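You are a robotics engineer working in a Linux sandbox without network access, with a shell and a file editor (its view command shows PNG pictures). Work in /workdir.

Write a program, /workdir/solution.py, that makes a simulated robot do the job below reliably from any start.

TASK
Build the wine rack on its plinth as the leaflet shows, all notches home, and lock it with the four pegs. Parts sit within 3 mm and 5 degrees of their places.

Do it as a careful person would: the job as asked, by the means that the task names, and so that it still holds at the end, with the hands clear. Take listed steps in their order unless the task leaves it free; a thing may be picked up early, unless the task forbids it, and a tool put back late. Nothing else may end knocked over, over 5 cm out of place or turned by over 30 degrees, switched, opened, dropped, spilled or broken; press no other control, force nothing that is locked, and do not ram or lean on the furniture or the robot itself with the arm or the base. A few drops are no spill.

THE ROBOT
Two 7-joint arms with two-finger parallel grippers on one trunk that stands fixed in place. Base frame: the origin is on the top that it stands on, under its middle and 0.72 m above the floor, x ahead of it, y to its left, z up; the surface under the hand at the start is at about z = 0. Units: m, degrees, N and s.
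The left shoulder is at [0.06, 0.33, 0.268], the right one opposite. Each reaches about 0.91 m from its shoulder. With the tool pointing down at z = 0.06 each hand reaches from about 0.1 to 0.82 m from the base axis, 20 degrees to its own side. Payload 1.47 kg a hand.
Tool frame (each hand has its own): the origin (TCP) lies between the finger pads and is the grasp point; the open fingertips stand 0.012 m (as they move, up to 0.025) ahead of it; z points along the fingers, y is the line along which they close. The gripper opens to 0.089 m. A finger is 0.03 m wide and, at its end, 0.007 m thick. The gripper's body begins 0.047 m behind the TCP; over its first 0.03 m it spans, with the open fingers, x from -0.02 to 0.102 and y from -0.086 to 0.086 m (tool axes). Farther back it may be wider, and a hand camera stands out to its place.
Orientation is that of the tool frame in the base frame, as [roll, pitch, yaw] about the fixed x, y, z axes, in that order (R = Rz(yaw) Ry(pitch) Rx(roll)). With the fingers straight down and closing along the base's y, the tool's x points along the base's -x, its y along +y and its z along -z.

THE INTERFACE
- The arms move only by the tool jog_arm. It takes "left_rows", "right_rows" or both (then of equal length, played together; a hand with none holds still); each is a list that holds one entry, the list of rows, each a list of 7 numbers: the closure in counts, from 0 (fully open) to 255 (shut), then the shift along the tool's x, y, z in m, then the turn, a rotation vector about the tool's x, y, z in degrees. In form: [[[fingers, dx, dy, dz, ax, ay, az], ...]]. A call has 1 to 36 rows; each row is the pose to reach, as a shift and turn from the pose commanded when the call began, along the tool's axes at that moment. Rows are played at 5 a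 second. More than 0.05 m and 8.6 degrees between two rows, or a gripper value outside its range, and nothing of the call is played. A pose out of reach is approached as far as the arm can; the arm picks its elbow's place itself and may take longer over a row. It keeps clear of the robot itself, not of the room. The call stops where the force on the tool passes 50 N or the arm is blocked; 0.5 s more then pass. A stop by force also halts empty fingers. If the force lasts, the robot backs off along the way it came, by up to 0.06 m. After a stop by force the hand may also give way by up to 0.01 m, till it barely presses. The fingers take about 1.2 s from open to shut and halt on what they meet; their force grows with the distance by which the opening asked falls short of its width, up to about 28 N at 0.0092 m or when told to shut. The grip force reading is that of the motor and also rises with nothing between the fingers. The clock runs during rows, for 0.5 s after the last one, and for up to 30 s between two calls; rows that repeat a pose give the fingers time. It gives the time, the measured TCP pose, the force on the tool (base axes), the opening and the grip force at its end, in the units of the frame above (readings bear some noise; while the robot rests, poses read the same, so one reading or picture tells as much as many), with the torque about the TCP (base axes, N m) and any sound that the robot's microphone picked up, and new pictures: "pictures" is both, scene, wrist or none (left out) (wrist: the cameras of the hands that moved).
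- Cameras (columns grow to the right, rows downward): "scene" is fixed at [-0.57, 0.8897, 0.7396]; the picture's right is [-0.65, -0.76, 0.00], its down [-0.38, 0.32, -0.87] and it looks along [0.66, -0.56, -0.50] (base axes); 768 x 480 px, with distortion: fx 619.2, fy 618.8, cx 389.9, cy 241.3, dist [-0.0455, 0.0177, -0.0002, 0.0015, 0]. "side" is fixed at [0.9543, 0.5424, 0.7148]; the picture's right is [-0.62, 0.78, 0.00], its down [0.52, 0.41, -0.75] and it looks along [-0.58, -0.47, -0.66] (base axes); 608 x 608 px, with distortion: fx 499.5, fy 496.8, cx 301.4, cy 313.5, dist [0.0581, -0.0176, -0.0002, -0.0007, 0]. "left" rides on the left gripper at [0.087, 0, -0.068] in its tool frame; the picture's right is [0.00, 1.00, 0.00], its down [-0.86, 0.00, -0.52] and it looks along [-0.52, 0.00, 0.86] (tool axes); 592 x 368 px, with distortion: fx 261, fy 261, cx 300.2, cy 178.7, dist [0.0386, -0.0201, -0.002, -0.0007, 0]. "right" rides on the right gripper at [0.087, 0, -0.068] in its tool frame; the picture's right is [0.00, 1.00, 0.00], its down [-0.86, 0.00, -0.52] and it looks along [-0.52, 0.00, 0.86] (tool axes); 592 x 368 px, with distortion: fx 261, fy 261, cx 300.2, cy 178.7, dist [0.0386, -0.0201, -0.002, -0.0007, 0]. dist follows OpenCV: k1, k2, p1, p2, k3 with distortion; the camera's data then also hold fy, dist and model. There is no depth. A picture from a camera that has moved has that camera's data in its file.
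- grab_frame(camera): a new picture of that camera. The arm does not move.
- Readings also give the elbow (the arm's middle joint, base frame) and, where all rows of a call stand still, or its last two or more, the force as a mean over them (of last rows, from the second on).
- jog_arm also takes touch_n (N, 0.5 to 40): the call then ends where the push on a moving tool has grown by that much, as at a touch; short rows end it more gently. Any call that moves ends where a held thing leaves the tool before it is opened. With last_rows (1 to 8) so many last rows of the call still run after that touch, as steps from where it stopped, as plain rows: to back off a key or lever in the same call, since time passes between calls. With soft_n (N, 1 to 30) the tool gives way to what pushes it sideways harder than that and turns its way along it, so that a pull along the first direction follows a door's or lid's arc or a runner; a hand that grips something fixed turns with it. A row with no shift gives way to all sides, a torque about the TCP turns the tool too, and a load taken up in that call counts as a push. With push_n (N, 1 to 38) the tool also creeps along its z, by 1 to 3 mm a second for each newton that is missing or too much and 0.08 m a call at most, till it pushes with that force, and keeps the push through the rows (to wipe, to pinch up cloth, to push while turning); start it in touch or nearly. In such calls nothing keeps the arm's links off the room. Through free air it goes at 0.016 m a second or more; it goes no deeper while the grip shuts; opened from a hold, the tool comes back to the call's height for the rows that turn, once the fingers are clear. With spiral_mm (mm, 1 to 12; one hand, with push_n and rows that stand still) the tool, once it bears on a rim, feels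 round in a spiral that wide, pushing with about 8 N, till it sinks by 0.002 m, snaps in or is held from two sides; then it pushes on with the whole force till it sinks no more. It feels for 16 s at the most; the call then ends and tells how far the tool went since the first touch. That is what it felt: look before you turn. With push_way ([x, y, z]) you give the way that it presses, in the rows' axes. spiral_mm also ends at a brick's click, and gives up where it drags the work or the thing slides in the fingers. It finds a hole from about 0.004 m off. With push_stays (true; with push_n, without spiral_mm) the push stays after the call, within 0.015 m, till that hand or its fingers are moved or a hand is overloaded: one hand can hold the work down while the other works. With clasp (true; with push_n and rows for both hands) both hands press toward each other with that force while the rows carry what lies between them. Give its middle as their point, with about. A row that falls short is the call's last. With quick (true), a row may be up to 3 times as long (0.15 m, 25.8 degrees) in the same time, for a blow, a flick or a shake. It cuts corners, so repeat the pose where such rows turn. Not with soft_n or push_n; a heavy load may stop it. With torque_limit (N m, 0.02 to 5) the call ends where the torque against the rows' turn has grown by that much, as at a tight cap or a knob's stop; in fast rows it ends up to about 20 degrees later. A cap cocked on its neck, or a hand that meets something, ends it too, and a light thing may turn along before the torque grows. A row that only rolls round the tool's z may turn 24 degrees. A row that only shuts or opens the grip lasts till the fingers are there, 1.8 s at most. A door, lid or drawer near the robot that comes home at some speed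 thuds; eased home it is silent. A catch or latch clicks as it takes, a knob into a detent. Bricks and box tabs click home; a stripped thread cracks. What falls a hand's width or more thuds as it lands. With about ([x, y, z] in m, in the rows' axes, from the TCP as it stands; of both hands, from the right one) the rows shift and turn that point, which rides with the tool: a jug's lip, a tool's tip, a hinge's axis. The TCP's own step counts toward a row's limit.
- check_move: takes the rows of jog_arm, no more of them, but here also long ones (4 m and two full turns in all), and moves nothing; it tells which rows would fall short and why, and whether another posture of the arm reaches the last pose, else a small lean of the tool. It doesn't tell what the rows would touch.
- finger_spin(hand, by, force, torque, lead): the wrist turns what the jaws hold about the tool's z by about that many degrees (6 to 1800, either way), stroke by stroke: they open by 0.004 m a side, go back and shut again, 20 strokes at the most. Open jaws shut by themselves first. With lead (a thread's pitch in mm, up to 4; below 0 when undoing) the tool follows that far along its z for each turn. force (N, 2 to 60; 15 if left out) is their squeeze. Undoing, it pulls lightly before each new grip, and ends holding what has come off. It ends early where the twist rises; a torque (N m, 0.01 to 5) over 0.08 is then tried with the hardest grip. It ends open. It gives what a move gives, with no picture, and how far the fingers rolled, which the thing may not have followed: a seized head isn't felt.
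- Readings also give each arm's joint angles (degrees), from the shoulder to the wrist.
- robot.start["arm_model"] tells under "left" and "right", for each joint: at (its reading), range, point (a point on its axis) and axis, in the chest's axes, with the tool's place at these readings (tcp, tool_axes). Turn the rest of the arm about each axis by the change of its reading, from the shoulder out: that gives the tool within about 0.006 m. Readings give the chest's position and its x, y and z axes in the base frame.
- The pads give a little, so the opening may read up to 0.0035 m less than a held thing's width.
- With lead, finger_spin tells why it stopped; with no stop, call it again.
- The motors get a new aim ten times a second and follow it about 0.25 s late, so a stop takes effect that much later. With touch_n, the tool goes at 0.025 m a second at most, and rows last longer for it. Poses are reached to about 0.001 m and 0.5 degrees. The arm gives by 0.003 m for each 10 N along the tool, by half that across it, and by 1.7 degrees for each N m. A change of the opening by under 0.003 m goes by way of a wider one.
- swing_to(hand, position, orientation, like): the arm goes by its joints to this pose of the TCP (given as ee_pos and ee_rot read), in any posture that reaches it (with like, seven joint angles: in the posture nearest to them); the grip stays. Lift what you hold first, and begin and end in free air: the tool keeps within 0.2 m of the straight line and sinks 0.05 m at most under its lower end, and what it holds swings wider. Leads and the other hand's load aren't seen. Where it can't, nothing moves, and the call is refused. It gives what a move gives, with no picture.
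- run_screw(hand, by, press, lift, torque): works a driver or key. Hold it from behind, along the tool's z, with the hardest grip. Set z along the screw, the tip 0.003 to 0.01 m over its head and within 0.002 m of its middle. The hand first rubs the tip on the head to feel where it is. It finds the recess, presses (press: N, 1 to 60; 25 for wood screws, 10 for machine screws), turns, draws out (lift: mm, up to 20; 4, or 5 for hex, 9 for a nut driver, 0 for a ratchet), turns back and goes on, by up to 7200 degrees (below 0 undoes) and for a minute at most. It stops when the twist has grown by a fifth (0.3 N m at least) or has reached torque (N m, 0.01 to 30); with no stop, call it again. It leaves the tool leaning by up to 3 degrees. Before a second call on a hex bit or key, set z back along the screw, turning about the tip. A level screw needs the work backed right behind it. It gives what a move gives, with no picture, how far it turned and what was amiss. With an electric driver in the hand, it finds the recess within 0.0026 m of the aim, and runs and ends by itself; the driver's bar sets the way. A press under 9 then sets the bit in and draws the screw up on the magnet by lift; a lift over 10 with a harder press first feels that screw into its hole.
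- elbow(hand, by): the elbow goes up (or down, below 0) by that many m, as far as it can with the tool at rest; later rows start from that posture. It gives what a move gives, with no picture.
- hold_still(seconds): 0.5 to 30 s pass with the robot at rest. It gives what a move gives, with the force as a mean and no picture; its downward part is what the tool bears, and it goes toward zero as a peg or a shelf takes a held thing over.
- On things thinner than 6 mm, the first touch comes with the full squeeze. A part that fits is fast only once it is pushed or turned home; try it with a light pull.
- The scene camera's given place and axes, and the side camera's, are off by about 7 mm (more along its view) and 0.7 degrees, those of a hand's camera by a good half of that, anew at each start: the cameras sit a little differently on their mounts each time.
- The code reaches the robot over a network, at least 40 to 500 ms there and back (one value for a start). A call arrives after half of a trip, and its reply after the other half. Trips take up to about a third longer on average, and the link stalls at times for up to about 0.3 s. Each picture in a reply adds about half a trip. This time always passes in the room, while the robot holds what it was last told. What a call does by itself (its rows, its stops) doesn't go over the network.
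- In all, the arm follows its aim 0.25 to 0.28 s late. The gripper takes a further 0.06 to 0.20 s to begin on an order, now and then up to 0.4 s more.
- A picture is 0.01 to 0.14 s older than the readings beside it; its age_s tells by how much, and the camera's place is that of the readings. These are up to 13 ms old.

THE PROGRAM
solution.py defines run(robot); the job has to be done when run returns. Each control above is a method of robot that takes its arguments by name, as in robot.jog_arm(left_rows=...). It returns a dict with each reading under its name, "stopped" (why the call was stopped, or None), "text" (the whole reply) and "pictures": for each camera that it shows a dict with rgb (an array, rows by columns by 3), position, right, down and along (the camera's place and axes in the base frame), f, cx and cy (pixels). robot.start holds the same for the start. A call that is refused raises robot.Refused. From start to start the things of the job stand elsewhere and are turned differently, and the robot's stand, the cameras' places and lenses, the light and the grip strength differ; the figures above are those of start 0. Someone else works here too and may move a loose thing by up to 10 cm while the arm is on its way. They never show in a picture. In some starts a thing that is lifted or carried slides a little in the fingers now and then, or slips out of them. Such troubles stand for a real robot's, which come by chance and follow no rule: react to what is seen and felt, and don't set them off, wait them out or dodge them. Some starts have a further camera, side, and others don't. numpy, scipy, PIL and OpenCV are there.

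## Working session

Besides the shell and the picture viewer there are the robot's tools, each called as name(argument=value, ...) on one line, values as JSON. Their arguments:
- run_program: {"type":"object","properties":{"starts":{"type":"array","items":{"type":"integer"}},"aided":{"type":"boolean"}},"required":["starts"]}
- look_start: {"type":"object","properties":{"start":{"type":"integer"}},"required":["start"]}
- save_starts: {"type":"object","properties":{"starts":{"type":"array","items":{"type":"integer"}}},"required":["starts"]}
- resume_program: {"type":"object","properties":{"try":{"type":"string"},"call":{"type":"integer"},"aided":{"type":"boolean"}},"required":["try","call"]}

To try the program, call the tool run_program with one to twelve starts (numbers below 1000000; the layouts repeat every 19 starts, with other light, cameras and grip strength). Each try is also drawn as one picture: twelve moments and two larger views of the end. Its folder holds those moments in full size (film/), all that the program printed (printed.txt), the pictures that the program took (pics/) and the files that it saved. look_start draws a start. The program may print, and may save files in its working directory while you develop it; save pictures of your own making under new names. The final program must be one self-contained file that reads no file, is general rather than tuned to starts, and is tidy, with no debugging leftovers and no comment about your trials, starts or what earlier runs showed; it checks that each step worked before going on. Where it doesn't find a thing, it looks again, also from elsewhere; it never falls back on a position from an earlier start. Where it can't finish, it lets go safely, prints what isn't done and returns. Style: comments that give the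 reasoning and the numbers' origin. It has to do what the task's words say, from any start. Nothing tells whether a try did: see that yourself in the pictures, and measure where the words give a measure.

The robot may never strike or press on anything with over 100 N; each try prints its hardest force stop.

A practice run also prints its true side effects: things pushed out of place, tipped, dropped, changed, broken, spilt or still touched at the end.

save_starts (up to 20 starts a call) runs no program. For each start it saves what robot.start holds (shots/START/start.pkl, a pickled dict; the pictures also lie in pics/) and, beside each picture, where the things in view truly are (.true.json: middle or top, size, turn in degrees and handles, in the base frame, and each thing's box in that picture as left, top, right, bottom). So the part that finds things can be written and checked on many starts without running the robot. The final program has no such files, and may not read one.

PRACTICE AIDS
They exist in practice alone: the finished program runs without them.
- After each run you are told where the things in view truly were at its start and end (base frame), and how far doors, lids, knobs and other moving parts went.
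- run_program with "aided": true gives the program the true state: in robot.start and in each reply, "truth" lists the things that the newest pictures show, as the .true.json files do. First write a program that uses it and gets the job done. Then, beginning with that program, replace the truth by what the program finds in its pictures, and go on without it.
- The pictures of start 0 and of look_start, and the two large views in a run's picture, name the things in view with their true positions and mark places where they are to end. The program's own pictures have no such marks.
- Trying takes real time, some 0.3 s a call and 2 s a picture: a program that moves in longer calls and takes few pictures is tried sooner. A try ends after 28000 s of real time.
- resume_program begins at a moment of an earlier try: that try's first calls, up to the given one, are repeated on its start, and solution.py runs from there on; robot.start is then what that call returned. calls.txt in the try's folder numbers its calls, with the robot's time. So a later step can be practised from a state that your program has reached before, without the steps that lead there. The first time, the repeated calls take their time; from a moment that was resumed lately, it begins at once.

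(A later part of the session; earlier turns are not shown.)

```bash
cd /workdir; cat src/65_search.py; cat dev/pl145.py dev/pl145b.py
```

```text
# ---------------------------------------------------------------- things that are not where they were

IN_RACK = play(2, 2, 8, 2, 3, 1)  # a part that is over its place, home or not
HOME = 0.002  # a part counts as home within this; on a notch's edge it stands 10 mm higher


def off_home(body, planned):
    """How far either end of a part is over or under where it should be, less the 0.5 mm that pictures are good to."""
    return abs(apply(inverse(planned) @ body.pose, np.outer((-1, 1), body.shape.high * X))[:, 2]).max() - 0.0005


class Searcher(Watcher):
    """Keeps count of what is built in, and finds again what has fallen or been moved."""

    def __init__(self, robot):
        super().__init__(robot)
        self.built = {}  # number of a place: the body in it

    def open_places(self):
        """The empty places of the lowest layer that has any."""
        empty = [place for place in PLACES if place.number not in self.built]
        return [place for place in empty if place.layer == empty[0].layer]

    def build_in(self, body, number, slot):
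        body.base, body.on_base = self.plinth, slot
        self.built[number] = body

    def take_out(self, number):
        """Gives up as lost a built part that is out of its place, and all that rest on it."""
        for n in [n for n in self.built if n == number or PLACES[n].layer > PLACES[number].layer]:
            body = self.built.pop(n)
            body.base, body.pose = None, body.pose
            self.lose(body)

    def review(self):
        """Fits the loose things to the latest views, and gives up as lost those that should show there and don't."""
        for body in self.lying_about():
            if body.base is None and body.shape in PARTS + (PLINTH,):
                before, weights = body.pose, FLAT if body.shape is PLINTH else resting(body)
                share, count, weakest = self.best_fit(body, [before], self.views, weights, 4, alone=True)
                self.note("  review", body, share, count, weakest, inverse(before) @ body.pose)
                if count < 60:
                    body.pose = before
                elif share < 0.4 or weakest < 0.2:
                    body.pose = before
                    self.lose(body)

    def review_rack(self):
        """The same for the built parts that are not yet held down at both ends: a falling or jammed one may have
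        knocked or pulled them out. Lower ones are too well hidden to judge, and can't move without these."""
        layer = self.open_places()[0].layer
        for number in [n for n in sorted(self.built) if PLACES[n].layer >= layer - 1]:
            body, planned = self.built[number], self.built[number].pose
            match = self.best_fit(body, [planned], self.views, IN_RACK, 9)
            off, body.pose = off_home(body, planned), planned
            self.note("  rack", number, *match, off * 1000)
            if match.count > 150 and (match.share < 0.35 or off > 2 * HOME):
                return self.take_out(number)
        return None

    def fell_home(self, body):
        """Whether a lost thing shows in an open place, into which it has slipped. It then counts as built in."""
        for place in self.open_places():
            if place.shape is body.shape:
                seat = self.plinth.pose @ place.slot
                probe = Body(body.shape, seat)
                match = self.best_fit(probe, [seat], self.views, IN_RACK, 5)
                self.note("  fell home?", place.number, *match, inverse(seat) @ probe.pose)
                if beyond_doubt(match) and off_home(probe, seat) < HOME:
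                    self.build_in(body, place.number, place.slot)
                    return True
        return False

    def whereabouts(self, body):
        """Poses from which to fit a lost board: the last one known, then those that the latest views suggest."""
        last = body.pose
        yield last
        if body.shape is PLINTH:  # it is alike from both ends, but what is built on it may not be
            for where, _ in upright_candidates(PLINTH, self.views, self.bench.pose, self.lying_about(), 3):
                yield min((where, where @ turn(Z, 180)), key=lambda t: apart(t, last)[1])
        else:
            found = tumbled_candidates(body.shape, self.views, self.bench.pose, self.visible(), self.random)
            yield from (where for where, score in found if score > 0.1)

    def find_again(self, body):
        """Whether the latest views show a lost part, however it lies, or the plinth. It is then given that pose."""
        last, shape = body.pose, body.shape
        weights = FLAT if shape is PLINTH else ANYHOW
        match = self.best_fit(body, self.whereabouts(body), self.views, weights, 9, alone=True)
        self.note("again", shape.name, *match, body.pose)
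        if shape is PLINTH:  # its lower edges are lost in its own shadow
            found = match.share > 0.42 and match.weakest > 0.35
        else:
            distance, angle = apart(last, body.pose)
            unmoved = distance < 0.02 and angle < 15
            found = beyond_doubt(match) and not self.overlaps(body) and (unmoved or self.way_up(body))
        if not found:
            body.pose = last
        return found

    def way_up(self, body):
        """Turns a part's pose over if the latest views show it the other way up. Returns whether they can tell."""
        poses = body.pose, body.pose @ shift(z=body.shape.high[2]) @ turn(X, 180)
        if body.shape is PANEL:  # it has no top or bottom
            body.pose = max(poses, key=lambda where: where[2, 2])
            return True
        # Most edges fit either way up. Of the telling ones, 0.65 find an edge the right way up and 0.3 the wrong.
        shares = [self.best_fit(Body(body.shape.telling, where), [where], self.views, SEATED, 3).share
                  for where in poses]
        self.note("  way up", shares)
        body.pose = poses[np.argmax(shares)]
        return max(shares) > 0.5

    def take_stock(self):
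        """Finds in the latest views what is lost, and what else has moved. Returns places where a peg may be."""
        leads = []
        for _ in range(4):
            missing = sorted(self.lost, key=lambda body: body.shape is not PLINTH)
            for body in missing:
                if self.fell_home(body) or body.shape is not PEG and self.find_again(body):
                    self.lost.remove(body)
                    self.bodies.append(body)
            if any(body.shape is PEG for body in self.lost):
                leads = self.adopt(PEG)
            self.review()
            if not self.lost and self.open_places():  # a thing that is still lost may be what hides a built one
                self.review_rack()
            if not self.lost or set(self.lost) == set(missing):
                break
        return leads

    def hiding_places(self):
        """Boxes in the plinth's frame that hold the lost things: a part may stand on the bench or on the rack, and
        the rack may have been moved by 0.1 m."""
        top = max([PLINTH_TOP] + [body.pose[2, 3] + body.shape.high[2] for body in self.built.values()])
        boxes = [(-2, 2, -2, 2, -1, PANEL.high[2] + HOLDER_FLOOR)]
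        for shape in {body.shape for body in self.lost} - {PEG}:
            x, y = PLINTH.high[:2] + (0.1 if shape is PLINTH else 0.03)
            boxes.append((-x, x, -y, y, 0, top + shape.high[2]))
        return boxes

    def look_around(self, point, unseen):
        """Takes views of a place from above and from four sides, as far as the arms reach. The fingers come down to
        0.15 m over the point that is looked at, so that is raised till they are clear of what is unseen."""
        points = point + np.outer(np.arange(0, 0.4, 0.01), Z)
        point = points[np.argmax(unseen.distance(points + 0.15 * Z) > 0.03)]
        self.look_at(point, 0.38, skip=self.lying_about())
        for heading in np.arange(0, 360, 90) + 35 * (self.rounds - 1):
            self.look_at(point, 0.36, 0, (38, 25), skip=self.lying_about(),
                         headings=[heading + a for a in (0, 25, -25)])

    def open_up(self):
        """Takes the fingers of empty hands out of the pictures' middle, where there is room for that."""
        for hand in HANDS:
            self.withdraw(hand)
            if not self.held[hand] and self.clearance(hand, self.joints(hand), OPEN, idle=True)[0] > 0.005:
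                self.step(hand, gap=OPEN)

    def search(self):
        """Looks for the lost things: around where they were last known, then all over the bench, and closely where
        they turn up or might be."""
        self.open_up()
        self.views, sought, visited, leads, first_round = [], [], [], [], self.rounds
        while len(visited) < 7:
            sought += [body for body in self.lost if body not in sought]
            places = [body.middle * (1, 1, 0) + 0.03 * Z for body in self.lost]
            places += [body.middle for body in sought if body in self.bodies]
            if self.lost and self.rounds > first_round:
                places += leads[:2]
            places = [place for place in places if all(np.linalg.norm((place - seen)[:2]) > 0.14 for seen in visited)]
            if not places and (not self.lost or self.rounds >= first_round + 3):
                break
            with self.keeping_off(self.plinth.pose, self.hiding_places()) as unseen:
                for hand in HANDS * 5:  # by turns, since one may be over the other
                    self.withdraw(hand)
                if places:
                    visited.append(places[0])
                    self.look_around(places[0], unseen)
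                else:
                    self.scan()
            leads = self.take_stock()
        if self.lost:
            names = ", ".join(body.shape.name for body in self.lost)
            self.lost = [body for body in self.lost if body.shape is not PEG]  # it is sought again when it is due
            raise Trouble("not found: " + names)
from cal46 import *
d='/workdir/runs/049_start145'
def setup(ns):
    cams,L=pickle.load(open('/tmp/c145.pkl','rb')); B=[Body(SHAPES[n],T) for n,T in L]
    w=mover(145,Builder); w.cameras=cams; w.bodies=B; w.bench=[b for b in B if b.shape is BENCH][0]
    w.views=views_of(d,ns,cams,s=145)[1]
    return w
if __name__=='__main__':
    w=setup([133,136,142,144,148,162,166,201])
    print([str(b) for b in w.all(PEG)])
    sheet([crop(v,(0.547,0.175,0.028),54,3) for v in w.views],4)
from pl145 import *
import time
def test(w,tag):
    known=[b for b in w.lying_about()]; t=time.time()
    c=sorted(plinth_peg_candidates(w.views,w.plinth,known),key=lambda c:-c[1])[:3]; t=time.time()-t
    out=[]
    for where,s in c:
        b=Body(PEG,where); m=fit({b:w.prior(b)},w.views,known+[w.bench],9)[b]
        out.append('%.3f %s %.2f/%d/%.2f'%(s,np.round(apply(inverse(w.plinth.pose),b.middle)*1000),*m))
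    print(tag,'%.1fs'%t,' | '.join(out),flush=True)
if __name__=='__main__':
  for ns in ([133,136,142,144,148],[133],[136],[142],[162,166],[150,156,159,162,166,168,171,174],[190,194,197,199,201,205,210,213]):
    w=setup(ns); w.bodies.remove(w.all(PEG)[3]); test(w,ns)
  for d in sorted(glob.glob('/workdir/runs/047_start*')):
    n=min(int(os.path.basename(f)[:-4]) for f in glob.glob(d+'/cp/*.pkl'))
    w=cp(os.path.basename(d),n); w.views=loadrun(d,[k for k in sorted(pic_files(d)) if k<=n][10:]); test(w,d[-3:])
```

```bash
cd /workdir; cat src/85_build.py src/90_run.py
```

```text
# ---------------------------------------------------------------- the job

ON_TABLE = play(3, 3, 0.01, 0.01, 0.01, 0.5)  # the plinth; a tilt of 0.2 degrees in its fit would hide 1 mm of lean
SIDEWAYS = play(3, 3, 1, 0.01, 0.01, 0.5)  # a built part, which stays level


class Builder(Worker):
    """Works through the leaflet one step at a time, each chosen from how things stand."""

    def __init__(self, robot):
        super().__init__(robot)
        self.peg_spots = []  # where a peg can still be taken when the rack stands

    def loose(self, shape):
        return [body for body in self.lying_about() if body.shape is shape and body.base is None]

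    def targets(self, places):
        """The poses in which a part may be let go at some places, and from how high it comes."""
        turns = range(0, 360, 30) if places[0].shape is PEG else (0, 180)
        poses = [shift(z=p.release) @ self.plinth.pose @ p.slot @ turn(Z, a) for p in places for a in turns]
        return poses, places[0].entry - places[0].release + HOVER

    @contextlib.contextmanager
    def finished(self):
        """Plans in the room as it will be when only the pegs are left."""
        bodies = self.bodies
        self.bodies = [b for b in bodies if b.shape not in LAYERS]
        self.bodies += [Body(p.shape, self.plinth.pose @ p.slot, self.plinth) for p in PLACES if p.shape is not PEG]
        try:
            yield
        finally:
            self.bodies = bodies

    def test_of_spots(self, shape):
        """A test of whether a thing that waits at some pose can be brought from there to its place."""
        places = [p for p in PLACES if p.shape is shape and p.number not in self.built]
        targets = self.targets([p for p in places if p.layer == places[0].layer])
        room = self.finished if shape is PEG else contextlib.nullcontext
        body, grips, tried = Body(shape, stance(shape)), [], set()
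        with room():
            for grip, hand in itertools.product(grips_for(body), HANDS):
                key = hand, grip.after.round(4).tobytes()
                if firm(shape, grip.after) and key not in tried and len(grips) < 10:
                    if all(h != hand or apart(g.after, grip.after)[1] > 5 for h, g in grips):
                        tried.add(key)
                        grips += [(hand, grip)] * bool(self.best_put(hand, (body, inverse(grip.after)), *targets))

        def useful(where):
            body.pose = where
            with room():
                return any(self.plan_pick(hand, body, grip) for hand, grip in grips)
        return useful

    def plan_relay(self, bodies):
        """A pick with which one of the things can be put where it is easier to get, or None."""
        ways = [(body, grips_for, True) for body in bodies if body in self.caught and body.shape is not PEG]
        ways += [(body, grips_for, False) for body in bodies]
        ways += [(body, odd_peg_grips, False) for body in bodies if body.shape is PEG]
        for body, grips_of, levered in ways:
            picks = []
            for hand, _, grip in self.picks([body], grips_of):
                fit_for = body.shape is not PEG or from_above(PEG, grip.after)
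                if fit_for and all(p.hand != hand or apart(p.grip.before, grip.before)[1] > 25 for p in picks):
                    picks += filter(None, [self.plan_pick(hand, body, grip, levered)])
                    if len(picks) > 4:
                        break
            holds = [(pick.hand, inverse(pick.grip.after)) for pick in picks]
            upright = [hold for hold in holds if from_above(body.shape, inverse(hold[1]))]
            upright.sort(key=lambda hold: round(laid(body.shape, stance(body.shape), hold[1])[2, 3] / 0.004))
            wait = upright and self.plan_wait(body, upright, self.test_of_spots(body.shape))
            for pick, (hand, in_hand) in zip(picks, holds):
                if in_hand is wait[1] if wait else body.shape is not PEG and self.plan_handover(hand, (body, in_hand)):
                    return pick
        return None

    def walled_in(self):
        """The pegs that the finished rack would keep the hands from."""
        pegs = []
        with self.finished():
            for peg in self.loose(PEG):
                if not any(apart(peg.pose, spot)[0] < 0.003 for spot in self.peg_spots):
                    if any(self.plan_pick(*option) for option in self.picks([peg]) if firm(PEG, option[2].after)):
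                        self.peg_spots.append(peg.pose)
                    else:
                        pegs.append(peg)
        return pegs

    def deliver(self, hand):
        """Builds in what a hand holds or, if that can't be done now or with this grip, puts it down."""
        (body, in_hand), places = self.held[hand], self.open_places()
        if body.shape is places[0].shape and firm(body.shape, inverse(in_hand)):
            puts = itertools.islice(self.puts(hand, self.held[hand], *self.targets(places)), 10)
            options = [(min(places, key=lambda p: apart(self.plinth.pose @ p.slot, put.target)[0]), put)
                       for put in puts]
            watched = (option for option in options if any(True for _ in self.watching(hand, *option)))
            if options:
                return self.fit_in(hand, *next(watched, options[0]))
        upright = [(hand, in_hand)] * int(from_above(body.shape, inverse(in_hand)))
        wait = upright and self.plan_wait(body, upright, self.test_of_spots(body.shape))
        handover = not wait and body.shape is not PEG and self.plan_handover(hand, self.held[hand])
        if handover:
            return self.hand_over(hand, *handover)
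        wait = wait or self.plan_wait(body, [(hand, in_hand)], lambda where: True)
        if wait is None:
            self.shunned = []
            raise Trouble("no place to put the %s down" % body.shape.name)
        return self.set_down(hand, *wait[2:])

    def in_the_way(self):
        """The loose things that have tumbled, and so may bear on others, or that lie on the plinth or the rack."""
        local = {body: apply(inverse(self.plinth.pose) @ body.pose, body.shape.balls[:, :3])
                 for shape in PARTS for body in self.loose(shape)}
        return [body for body, points in local.items()
                if tumbled(body) or (abs(points[:, :2]) < PLINTH.high[:2]).all(1).any()]

    def advance(self):
        """Does the next thing that needs doing."""
        if self.lost:
            return self.search()
        for hand in HANDS:
            if self.held[hand]:
                return self.deliver(hand)
        places = self.open_places()
        due, in_the_way = self.loose(places[0].shape), self.in_the_way()
        pick = self.plan_move([body for body in due if body in in_the_way], *self.targets(places))
        pick = pick or self.plan_relay(in_the_way) or places[0].shape is not PEG and self.plan_relay(self.walled_in())
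        pick = pick or self.plan_move(due, *self.targets(places)) or self.plan_relay(due)
        if not pick:
            if not self.shunned:  # with no posture ruled out, the things may not be where they are thought to be
                for body in due:
                    self.lose(body)
                self.lost += [Body(places[0].shape, self.plinth.pose)] * (not due)
            self.shunned = []
            raise Trouble("no way to bring a %s to its place" % places[0].shape.name)
        return self.take(pick)

    def build(self):
        """Goes on till all is built, or till one part has met with 10 setbacks or taken 30 steps.

        A search in vain counts as four setbacks, since it has covered the whole bench three times."""
        most = steps = setbacks = 0
        while len(self.built) < len(PLACES):
            searching = bool(self.lost)
            try:
                self.advance()
            except Trouble as trouble:
                setbacks += 4 if searching else 1
                if setbacks >= 10:
                    raise
                print("Setback:", trouble)
            steps += 1
            if len(self.built) > most:
                most, steps, setbacks, self.shunned = len(self.built), 0, 0, []
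            if steps >= 30:
                raise Trouble("no headway")

    def look_round(self, aside):
        """Views of the whole rack from each side that a hand gets to, some degrees `aside` from square on."""
        self.open_up()
        self.views = []
        for side in range(0, 360, 90):
            headings = [yaw_of(self.plinth.pose) + side + aside * share for share in (1, 0.5, -1, -0.5, 1.5, -1.5)]
            self.look_at(apply(self.plinth.pose, 0.18 * Z), 0.44, tilts=(58, 48, 68), skip=self.built.values(),
                         headings=headings)
        return self.views

    def lean(self, views):
        """How far each top bar sits to the side of its place over the plinth, as a shift in the base's axes.

        Plinth and top are fitted in the same views. A single one takes an error of height for a shift; those from
        several sides cancel it. The pale top rails show better than the dark bars, and hold these to 0.3 mm."""
        self.plinth.pose = self.prior(self.plinth)[0]
        seen, moves = [len(views) > 1, self.measure(self.plinth, views, ON_TABLE, alone=True)], []
        for rail in [self.built[place.number] for place in PLACES if place.layer == len(LAYERS) - 2]:
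            planned = rail.pose
            seen.append(self.measure(rail, views, SIDEWAYS))
            moves.append(rail.pose @ inverse(planned))
            rail.pose = planned
        if not all(seen):
            raise Trouble("the rack is not seen well enough to tell whether it stands square")
        return {bar: (np.mean([apply(move, bar.middle) for move in moves], 0) - bar.middle) * (1, 1, 0)
                for bar in self.all(BAR)}

    def nudge(self, bar, off):
        """Takes hold of a built top bar that is `off` its place and slides it back, with the layers under it."""
        planned, level = bar.pose, [grip for grip in board_grips(BAR, True) if np.allclose(grip.before, grip.after)]
        for hand, _, grip in self.picks([bar], lambda _: level):
            approach = self.plan_approach(hand, planned @ grip.before, grip.gap)
            if approach is not None:
                break
        else:
            raise Trouble("no way to take hold of the %s" % bar)
        self.note("nudge", hand, off * 1000, grip.after, grip.gap)
        self.ready(hand, grip.gap)
        self.go(hand, approach[-1], then=approach)
        try:
            bar.pose = shift(*off) @ planned
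            with self.attempt(hand, approach[0]):
                self.grasp(hand, bar, grip, SHIFTED)
            way = -off - 0.0006 * unit(off)  # the bar first crosses its own notches' play
            target = shift(*way) @ bar.pose @ inverse(self.held[hand][1])
        finally:
            bar.pose, self.held[hand] = planned, None  # it stays a part of the rack
        self.note("  nudging", inverse(self.plinth.pose) @ target, inverse(self.plinth.pose) @ self.tool(hand))
        self.line(hand, target, pace=0.001, touch_n=6)  # the upper layers weigh about 9 N and slide with half that
        self.note("  nudged", inverse(self.plinth.pose) @ self.tool(hand), self.force(hand), self.last["stopped"])
        self.step(hand, gap=grip.gap, rest=1)
        self.step(hand, shift(z=-0.06), pace=0.015)

    def square_up(self):
        """Brings the top of the rack over the plinth, one end at a time, till the pictures show it there.

        Each joint has 0.3 mm of play either way and the grooves more, and every part that is fitted drags the ones
        under it a little. Over seven layers that can add up to the 3 mm by which a part may be off. The pictures are
        good to 1 mm, so that is the aim at first, and 2 mm will do in the end."""
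        for aside, limit in zip((30, -30) * 3, np.linspace(0.001, 0.002, 6)):
            try:
                bar, off = max(self.lean(self.look_round(aside)).items(), key=lambda item: np.linalg.norm(item[1]))
                self.note("lean", len(self.views), bar, off * 1000)
                if np.linalg.norm(off) < limit:
                    return
                self.nudge(bar, off)
            except Trouble as trouble:
                print("Setback:", trouble)
        raise Trouble("the rack's top may still be to the side of its place")

    def let_go(self, hand):
        """Puts down what a hand holds: on a free place if there is a way to one, else where it is, by feel."""
        wait = self.plan_wait(self.held[hand][0], [(hand, self.held[hand][1])], lambda where: True)
        if wait:
            with contextlib.suppress(Trouble):
                self.set_down(hand, *wait[2:])
        if self.held[hand]:
            self.slide(hand, -self.tool(hand)[2, 3] * Z, pace=0.012, touch_n=4)
            self.release(hand, self.gap(hand) + 0.01)

    def finish(self):
        """Leaves both hands empty and well clear of the rack, and tells what isn't done."""
        self.shunned = []
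        for hand in HANDS:
            with contextlib.suppress(Trouble):
                if self.held[hand]:
                    self.let_go(hand)
                if self.built:
                    self.retire(hand, np.c_[apply(self.plinth.pose, [(x, 0, 0.17) for x in (-0.08, 0.08)]), (0.2, 0.2)])
        missing = collections.Counter(place.shape.name for place in PLACES if place.number not in self.built)
        if missing:
            print("Not built in:", ", ".join("%d x %s" % (count, name) for name, count in missing.items()))
        else:
            print("The rack is built and pegged.")


def run(robot):
    builder = Builder(robot)
    try:
        builder.survey()
        builder.build()
        builder.square_up()
    except Trouble as trouble:
        print("Stopped:", trouble)
    finally:
        builder.finish()
```

```bash
cd /workdir; cat src/80_work.py
```

```text
# ---------------------------------------------------------------- taking and putting

IN_PADS = play(4, 0.3, 4, 0.4, 3, 0.4)  # in the tool's axes: a thing may slide and turn between the pads, no more
BY_LUG = play(2, 1, 4, 4, 2, 2)  # a part that is held by a lug droops by some degrees, as the pads give
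SHIFTED = play(1, 1, 0.4, 0.1, 0.1, 0.3)  # the plinth, which is loose


class Worker(Planner):
    """Takes things and puts them down or into the rack, checking each step."""

    def sagged(self, hand):
        """Poses to which a thing in a hand may have slid down or swung between the pads, about where they grip it."""
        if not self.held[hand]:
            return []
        body, in_hand = self.held[hand]
        if body.shape is PEG:
            head = self.tool(hand) @ shift(*apply(in_hand, 0.006 * Z))
            return [head @ turn(Y, angle) @ inverse(head) @ body.pose for angle in sorted(range(-24, 25, 6), key=abs)]
        face = np.array(list(itertools.product(np.linspace(-PAD, PAD, 11), [0],
                                               tip_ahead(THICK) - np.linspace(0, 0.03, 11))))
        off = body.shape.distance(apply(inverse(in_hand), face))
        pads = self.tool(hand) @ shift(*face[off <= max(off.min(), 0)].mean(0))
        down = unit(-pads[2, :3] * (1, 0, 1))
        moves = [shift(*(down * way)) @ turn(in_hand[:3, 1], angle)
                 for angle in (0, 5, -5, 11, -11, 18, -18) for way in (0, 0.007, 0.014, 0.021, 0.028)][1:]
        if by_lug(body.shape, in_hand):  # the part's weight has a long lever on so small a patch
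            moves = [turn(Y, side * angle) for angle in range(7, 78, 7) for side in (1, -1)] + moves
        return [pads @ move @ inverse(pads) @ body.pose for move in moves]

    def still_held(self, hand):
        """Whether a hand's own camera shows a part that hangs by a lug held as before. It notes the new hold."""
        body, in_hand = self.held[hand]
        view = self.look(hand)
        self.measure(body, [view], about(BY_LUG, in_hand), 12, self.sagged(hand))
        self.held[hand] = body, inverse(view.tool) @ body.pose
        return apart(in_hand, self.held[hand][1])[1] < 8

    def grasp(self, hand, body, grip, weights):
        """Comes in on a thing in stages, looking at it before each, and shuts the fingers on it."""
        self.views, giver = [], other(hand)
        for distances, options in (((0.05,), {"pace": 0.015}), ((0.018, 0), {"pace": 0.005, "touch_n": 5})):
            self.look(hand)
            if self.measure(body, self.views, weights, 9, self.sagged(giver)) is False:
                raise Trouble("the %s is not where it was" % body)
            if self.held[giver]:
                self.held[giver] = body, inverse(self.tool(giver)) @ body.pose
            at = body.pose @ grip.before
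            stopped = self.creep(hand, at, -at[:3, 2], distances, **options)
        self.note("  down", stopped, inverse(at) @ self.tool(hand), self.force(hand))
        if apart(at, self.tool(hand))[0] > 0.003:
            if "force" in (stopped or ""):  # the other hand, or this one the other way round, would fare no better
                self.shunned += [(h, q) for h in HANDS for a in (0, 180)
                                 for q in self.arms[h].postures(at @ turn(Z, a))]
            raise Trouble("the fingers did not get to the %s: %s" % (body, stopped))
        self.step(hand, gap=0, rest=1)
        miss = untwist(inverse(at) @ self.tool(hand))
        self.note("  shut", self.gap(hand), self.last[hand + "_grip_force"], twist(miss), self.force(hand))
        if abs(self.gap(hand) - grip.width) > 0.005:
            self.step(hand, gap=grip.gap, rest=1)
            raise Trouble("the fingers did not shut on the %s" % body)
        # The pads bring the thing into their middle plane; within that plane it stays where it was.
        self.held[hand], self.views = (body, inverse(grip.after @ twist(miss * (1, 0, 1, 0, 1, 0)))), []

    def ready(self, hand, gap):
        """Gives an empty hand an opening, where there is room for that."""
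        self.withdraw(hand)
        if abs(self.gap(hand) - gap) > 0.002:
            self.step(hand, gap=gap)

    def take(self, pick):
        hand, body, grip = pick[:3]
        self.note("take", hand, body, grip.cost, grip.before, grip.gap, body.pose)
        self.ready(hand, grip.gap)
        self.go(hand, pick.approach[0], then=[*pick.approach, *pick.lift])
        try:
            self.grasp(hand, body, grip, resting(body))
        except Trouble:
            self.shunned.append((hand, pick.approach[-1]))
            if "out of reach" not in self.last["text"]:  # else the hand has only stopped short
                self.lose(body)
            raise
        self.lift(pick)

    def hand_over(self, hand, out, grip, approach):
        """Holds a part out, has the other hand take it, and backs off."""
        body, taker = self.held[hand][0], other(hand)
        self.note("hand over", hand, out[0], approach[0], grip.after)
        self.ready(taker, grip.gap)
        self.go(hand, out[0], then=out)
        if by_lug(body.shape, self.held[hand][1]) and not self.still_held(hand):
            raise Trouble("the %s has swung in the fingers" % body.shape.name)
        self.go(taker, approach[0], yields=False)
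        try:
            self.grasp(taker, body, grip, play(4, 4, 4, 4, 3, 3))
        except Trouble:
            self.shunned.append((taker, approach[0]))
            self.line(taker, self.arms[taker].forward(approach[0])[0], pace=0.015)
            raise
        self.held[hand] = None
        self.step(hand, gap=self.gap(hand) + 0.008, rest=1)
        self.note("  given", self.force(hand), self.force(taker), self.torque(taker))
        self.step(hand, shift(z=-0.09), pace=0.015)

    def lift(self, pick):
        """Lifts by feel. No part weighs over 2 N, so 10 N of pull or a strong torque at the top means it is caught.

        It is then put back, to be levered off with about 20 N by the end that has more room, or else by the other."""
        hand, body, start = pick.hand, pick.body, self.tool(pick.hand)
        freeing = self.caught.pop(body, None) is not None
        for move in pick.moves:
            stopped = self.line(hand, move @ start, pace=0.005, touch_n=22 if freeing else 10)
            self.note("  lift", stopped, self.gap(hand), self.force(hand), self.torque(hand) @ body.pose[:3, 1])
            if stopped not in (None, "out of reach"):
                break
        else:
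            if freeing or abs(self.torque(hand) @ body.pose[:3, 1]) < 0.35:
                return
        self.line(hand, start, pace=0.005, touch_n=25)
        self.release(hand, pick.grip.gap)
        self.lose(body)
        points = body.shape.balls[:, :3]
        room = self.gaps(apply(body.pose, points)[:, None], np.zeros(1), [self.bench])
        end = np.sign(-pick.grip.after[0, 3] if freeing else points[:, 0] @ room)
        self.caught[body] = apply(body.pose, end * body.shape.high[0] * X)
        raise Trouble("the %s is caught on something" % body)

    def find_in_hand(self, hand, views):
        """Notes how a hand holds its load. The fit begins with the first view alone, the farthest: in a near one, a
        slide takes the edges out of its reach."""
        body, in_hand = self.held[hand]
        weights, guesses = about(BY_LUG if by_lug(body.shape, in_hand) else IN_PADS, in_hand), self.sagged(hand)
        if body.shape is PEG:  # in one view, a wrong guess at so thin a thing may fit a pattern behind it
            self.measure(body, views[:1], weights, 12)
            self.measure(body, views, weights, 9, guesses)
            seen = self.measure(body, views, weights, 5) is not False  # the fingers may hide it
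        else:
            self.measure(body, views[:1], weights, 12, guesses)
            seen = self.measure(body, views, weights, 5) or self.measure(body, views, weights, 9, guesses)
        if not seen:
            raise Trouble("the %s is not seen in the hand" % body.shape.name)
        self.held[hand] = body, inverse(views[-1].tool) @ body.pose
        self.note("  in hand", in_hand, self.held[hand][1])

    def align(self, hand, place, slot, watched):
        """Measures the held thing and its seat in the same pictures, so that the cameras' errors drop out."""
        views = [self.look(other(hand))] if watched else []
        views.append(self.look(hand))
        if self.measure(self.plinth, views, SHIFTED) is False:
            self.lose(self.plinth)
            raise Trouble("the rack is not where it was")
        if watched or place.shape is not PEG:  # a peg's own hand sees too little of it
            self.find_in_hand(hand, views)
        return self.seat(place, slot, views)

    def seat(self, place, slot, views):
        """Where a thing has to go: the plinth's groove, the notches of the two parts under it, or a bar's hole."""
        seat = self.plinth.pose @ slot
        offsets = []
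        for number in [p.number for p in PLACES if p.layer == place.layer - 1]:
            part = self.built[number]
            planned = part.pose
            span = RAIL_SPAN if part.shape is RAIL else SIDE_SPAN
            notch = min(((s * span, 0, part.shape.high[2]) for s in (-1, 1)),
                        key=lambda n: np.linalg.norm(apply(planned, n) - seat[:3, 3]))
            if place.shape is not PEG or np.linalg.norm(apply(planned, notch) - seat[:3, 3]) < 0.03:
                self.measure(part, views, SEATED, 4)
                offsets.append([apply(inverse(seat) @ where, notch) for where in (planned, part.pose)])
                part.pose = planned
        if not offsets:
            return seat
        planned, found = np.moveaxis(offsets, 1, 0)
        yaw = math.degrees(np.ptp(planned[:, 0]) and np.diff(found[:, 1])[0] / np.diff(planned[:, 0])[0])
        return seat @ flat(*(found - planned).mean(0), yaw)

    def release(self, hand, gap, leave=True):
        body, in_hand = self.held[hand]
        body.pose, self.held[hand], self.views = self.tool(hand) @ in_hand, None, []
        self.step(hand, gap=gap, rest=1)
        if leave:
            self.step(hand, shift(z=-0.06), pace=0.015)

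    def height(self, hand, seat):
        return (self.tool(hand) @ self.held[hand][1])[2, 3] - seat[2, 3]

    def log(self, tag, hand, seat, *more):
        self.note("  " + tag, inverse(seat) @ self.tool(hand) @ self.held[hand][1], self.force(hand), self.torque(hand), *more)

    def sink(self, hand, seat):
        """Lowers what the hand holds till it bears on something. Returns whether it is then home."""
        way = self.tool(hand)[:3, :3].T @ Z * -(self.height(hand, seat) + 0.005)
        self.step(hand, pose(way), pace=0.002, touch_n=7)
        self.log("sink", hand, seat, bool(self.last["stopped"]))
        return self.height(hand, seat) < HOME

    def wiggle(self, hand, seat, radius):
        """Pushes down lightly and moves the thing about in a small loop, till the notches' lead-ins take it."""
        to_tool = inverse(self.tool(hand))
        centre = shift(z=self.height(hand, seat)) @ seat @ inverse(self.held[hand][1])
        loop = [shift(radius * cosd(a), radius * sind(a)) for a in range(0, 361, 45)] + [np.eye(4)] * 3
        self.jog(hand, [untwist(to_tool @ move @ centre) for move in loop], push_n=4,
                 push_way=(-to_tool[:3, 2]).tolist())
        self.log("wiggle", hand, seat, self.last["stopped"])

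    def insert(self, hand, place, seat):
        """Lowers what the hand holds onto its seat and feels about there. Returns whether it went home.

        A peg's tip finds its hole from 1.5 mm off. Dragged over the bar it would stick and swing the peg between
        the pads, so it is lifted from try to try, first to the two sides toward which it can swing."""
        at, over = seat @ inverse(self.held[hand][1]), place.entry - place.release
        self.creep(hand, at, Z, over + np.array([0.014, 0.007, 0.002]), pace=0.006)
        self.log("creep", hand, seat)
        for attempt, angle in enumerate((90, 270, 30, 210, 150, 330)[:6 if place.shape is PEG else 2]):
            if self.sink(hand, seat):
                return True
            if place.shape is PEG and self.height(hand, seat) > over - 0.003:
                aside = apply(turn(Z, angle), 0.0022 * unit(at[:3, 1] * (1, 1, 0)))
                self.creep(hand, shift(*aside) @ at, Z, over + np.array([0.005, 0.002]), pace=0.006)
            else:
                self.wiggle(hand, seat, 0.0018 if attempt else 0.001)
        return self.sink(hand, seat)

    def watching(self, hand, place, put):
        """Up to four postures from which the other hand can watch a put: a part's two ends, or a peg's shaft."""
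        body, in_hand = self.held[hand]
        end = 0 if body.shape is PEG else body.shape.high[0] - 0.02
        points = apply(put.target, [(x, 0, place.entry + 0.02 if end else -0.01) for x in (-end, end)])
        return itertools.islice(self.lookouts(hand, points, (put.target @ inverse(in_hand))[:3, 1], put.postures), 4)

    def stand_by(self, hand, place, put):
        """Takes the other hand to where it watches a put. Returns whether it got there."""
        for q in self.watching(hand, place, put):
            with contextlib.suppress(Blocked):
                self.go(other(hand), q, yields=False)
                return True
        return False

    def fit_in(self, hand, place, put):
        body, in_hand = self.held[hand]
        slot = inverse(self.plinth.pose) @ put.target
        self.note("fit", hand, place.shape.name, slot, put.postures[0])
        self.go(hand, put.postures[0], then=put.postures)
        watched = self.stand_by(hand, place, put)
        self.note("  watched", watched, self.joints(other(hand)))
        with self.attempt(hand, put.postures[0]):
            for _ in range(3):
                seat = self.align(hand, place, slot, watched)
                if apart(in_hand, self.held[hand][1])[1] > 12:  # leaning that much more, the hand may meet the rack
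                    raise Trouble("the %s has swung in the fingers" % body.shape.name)
                if self.insert(hand, place, seat):
                    break
                self.slide(hand, (place.entry - place.release + HOVER - self.height(hand, seat)) * Z, pace=0.008)
            else:
                self.lose(self.plinth)  # so that the rack gets a good look
                raise Trouble("the %s does not go in" % body.shape.name)
        self.release(hand, put.gap, leave=body.shape is not PEG)
        self.build_in(body, place.number, shift(z=-place.release) @ slot)
        if body.shape is not PEG or not self.press(hand, body):
            views = [self.look(h) for h in HANDS if watched or h == hand]
            self.measure(self.plinth, views, SHIFTED)
            self.check(place.number, views)

    def press(self, hand, peg):
        """Pushes a peg home with the lower edge of the shut fingers, 3 mm past the middle of its head.

        They aim 6 mm too deep, which gives 5 to 10 N. Returns whether the head stopped them at the right height."""
        tool = self.tool(hand)
        edge = np.array([-math.copysign(PAD, tool[2, 0]), 0, tip_ahead(0)])
        over = apply(peg.pose, PEG_HEAD * Z) + 0.003 * tool[:3, 2] * (1, 1, 0)
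        at = pose(over - tool[:3, :3] @ edge, tool[:3, :3])
        clear = at[2, 3] - tool[2, 3] + 0.022  # over the head, should it have stayed where it was let go
        self.slide(hand, clear * Z, pace=0.01)
        self.line(hand, shift(z=0.022) @ at, gap=0, pace=0.002, rest=2)
        self.line(hand, shift(z=-0.006) @ at, pace=0.002, touch_n=10)
        self.note("  press", inverse(at) @ self.tool(hand), (self.tool(hand) - at)[2, 3], self.force(hand))
        if self.tool(hand)[2, 3] - at[2, 3] > HOME:  # a tight one gets up to 25 N
            self.line(hand, shift(z=-0.008) @ at, pace=0.002, touch_n=15)
        home = abs(self.tool(hand)[2, 3] - at[2, 3]) < HOME + 0.0005
        self.slide(hand, 0.02 * Z, pace=0.01)
        self.step(hand, shift(z=-0.05), gap=0.03, pace=0.015)
        return home

    def check(self, number, views):
        """Makes sure that a built part is home at both ends."""
        body = self.built[number]
        planned = body.pose
        if not self.measure(body, views, IN_RACK, 12) or off_home(body, planned) > HOME:
            self.take_out(number)
            raise Trouble("the %s is not home" % body)
        body.pose = planned

    def set_down(self, hand, where, put):
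        """Lowers what the hand holds to rest at `where`, by feel, and looks at how it came to rest."""
        body = self.held[hand][0]
        self.note("set down", hand, body.shape.name, put.target)
        self.go(hand, put.postures[0], then=put.postures)
        at = put.target @ inverse(self.held[hand][1])
        self.creep(hand, at, Z, (0.02, -0.002), pace=0.004, touch_n=3)
        self.log("down", hand, put.target, self.last["stopped"])
        self.release(hand, put.gap)
        body.pose = where
        if self.measure(body, [self.look(hand)], resting(body), 12) is False:
            self.lose(body)
            raise Trouble("the %s is not where it was put" % body)
```

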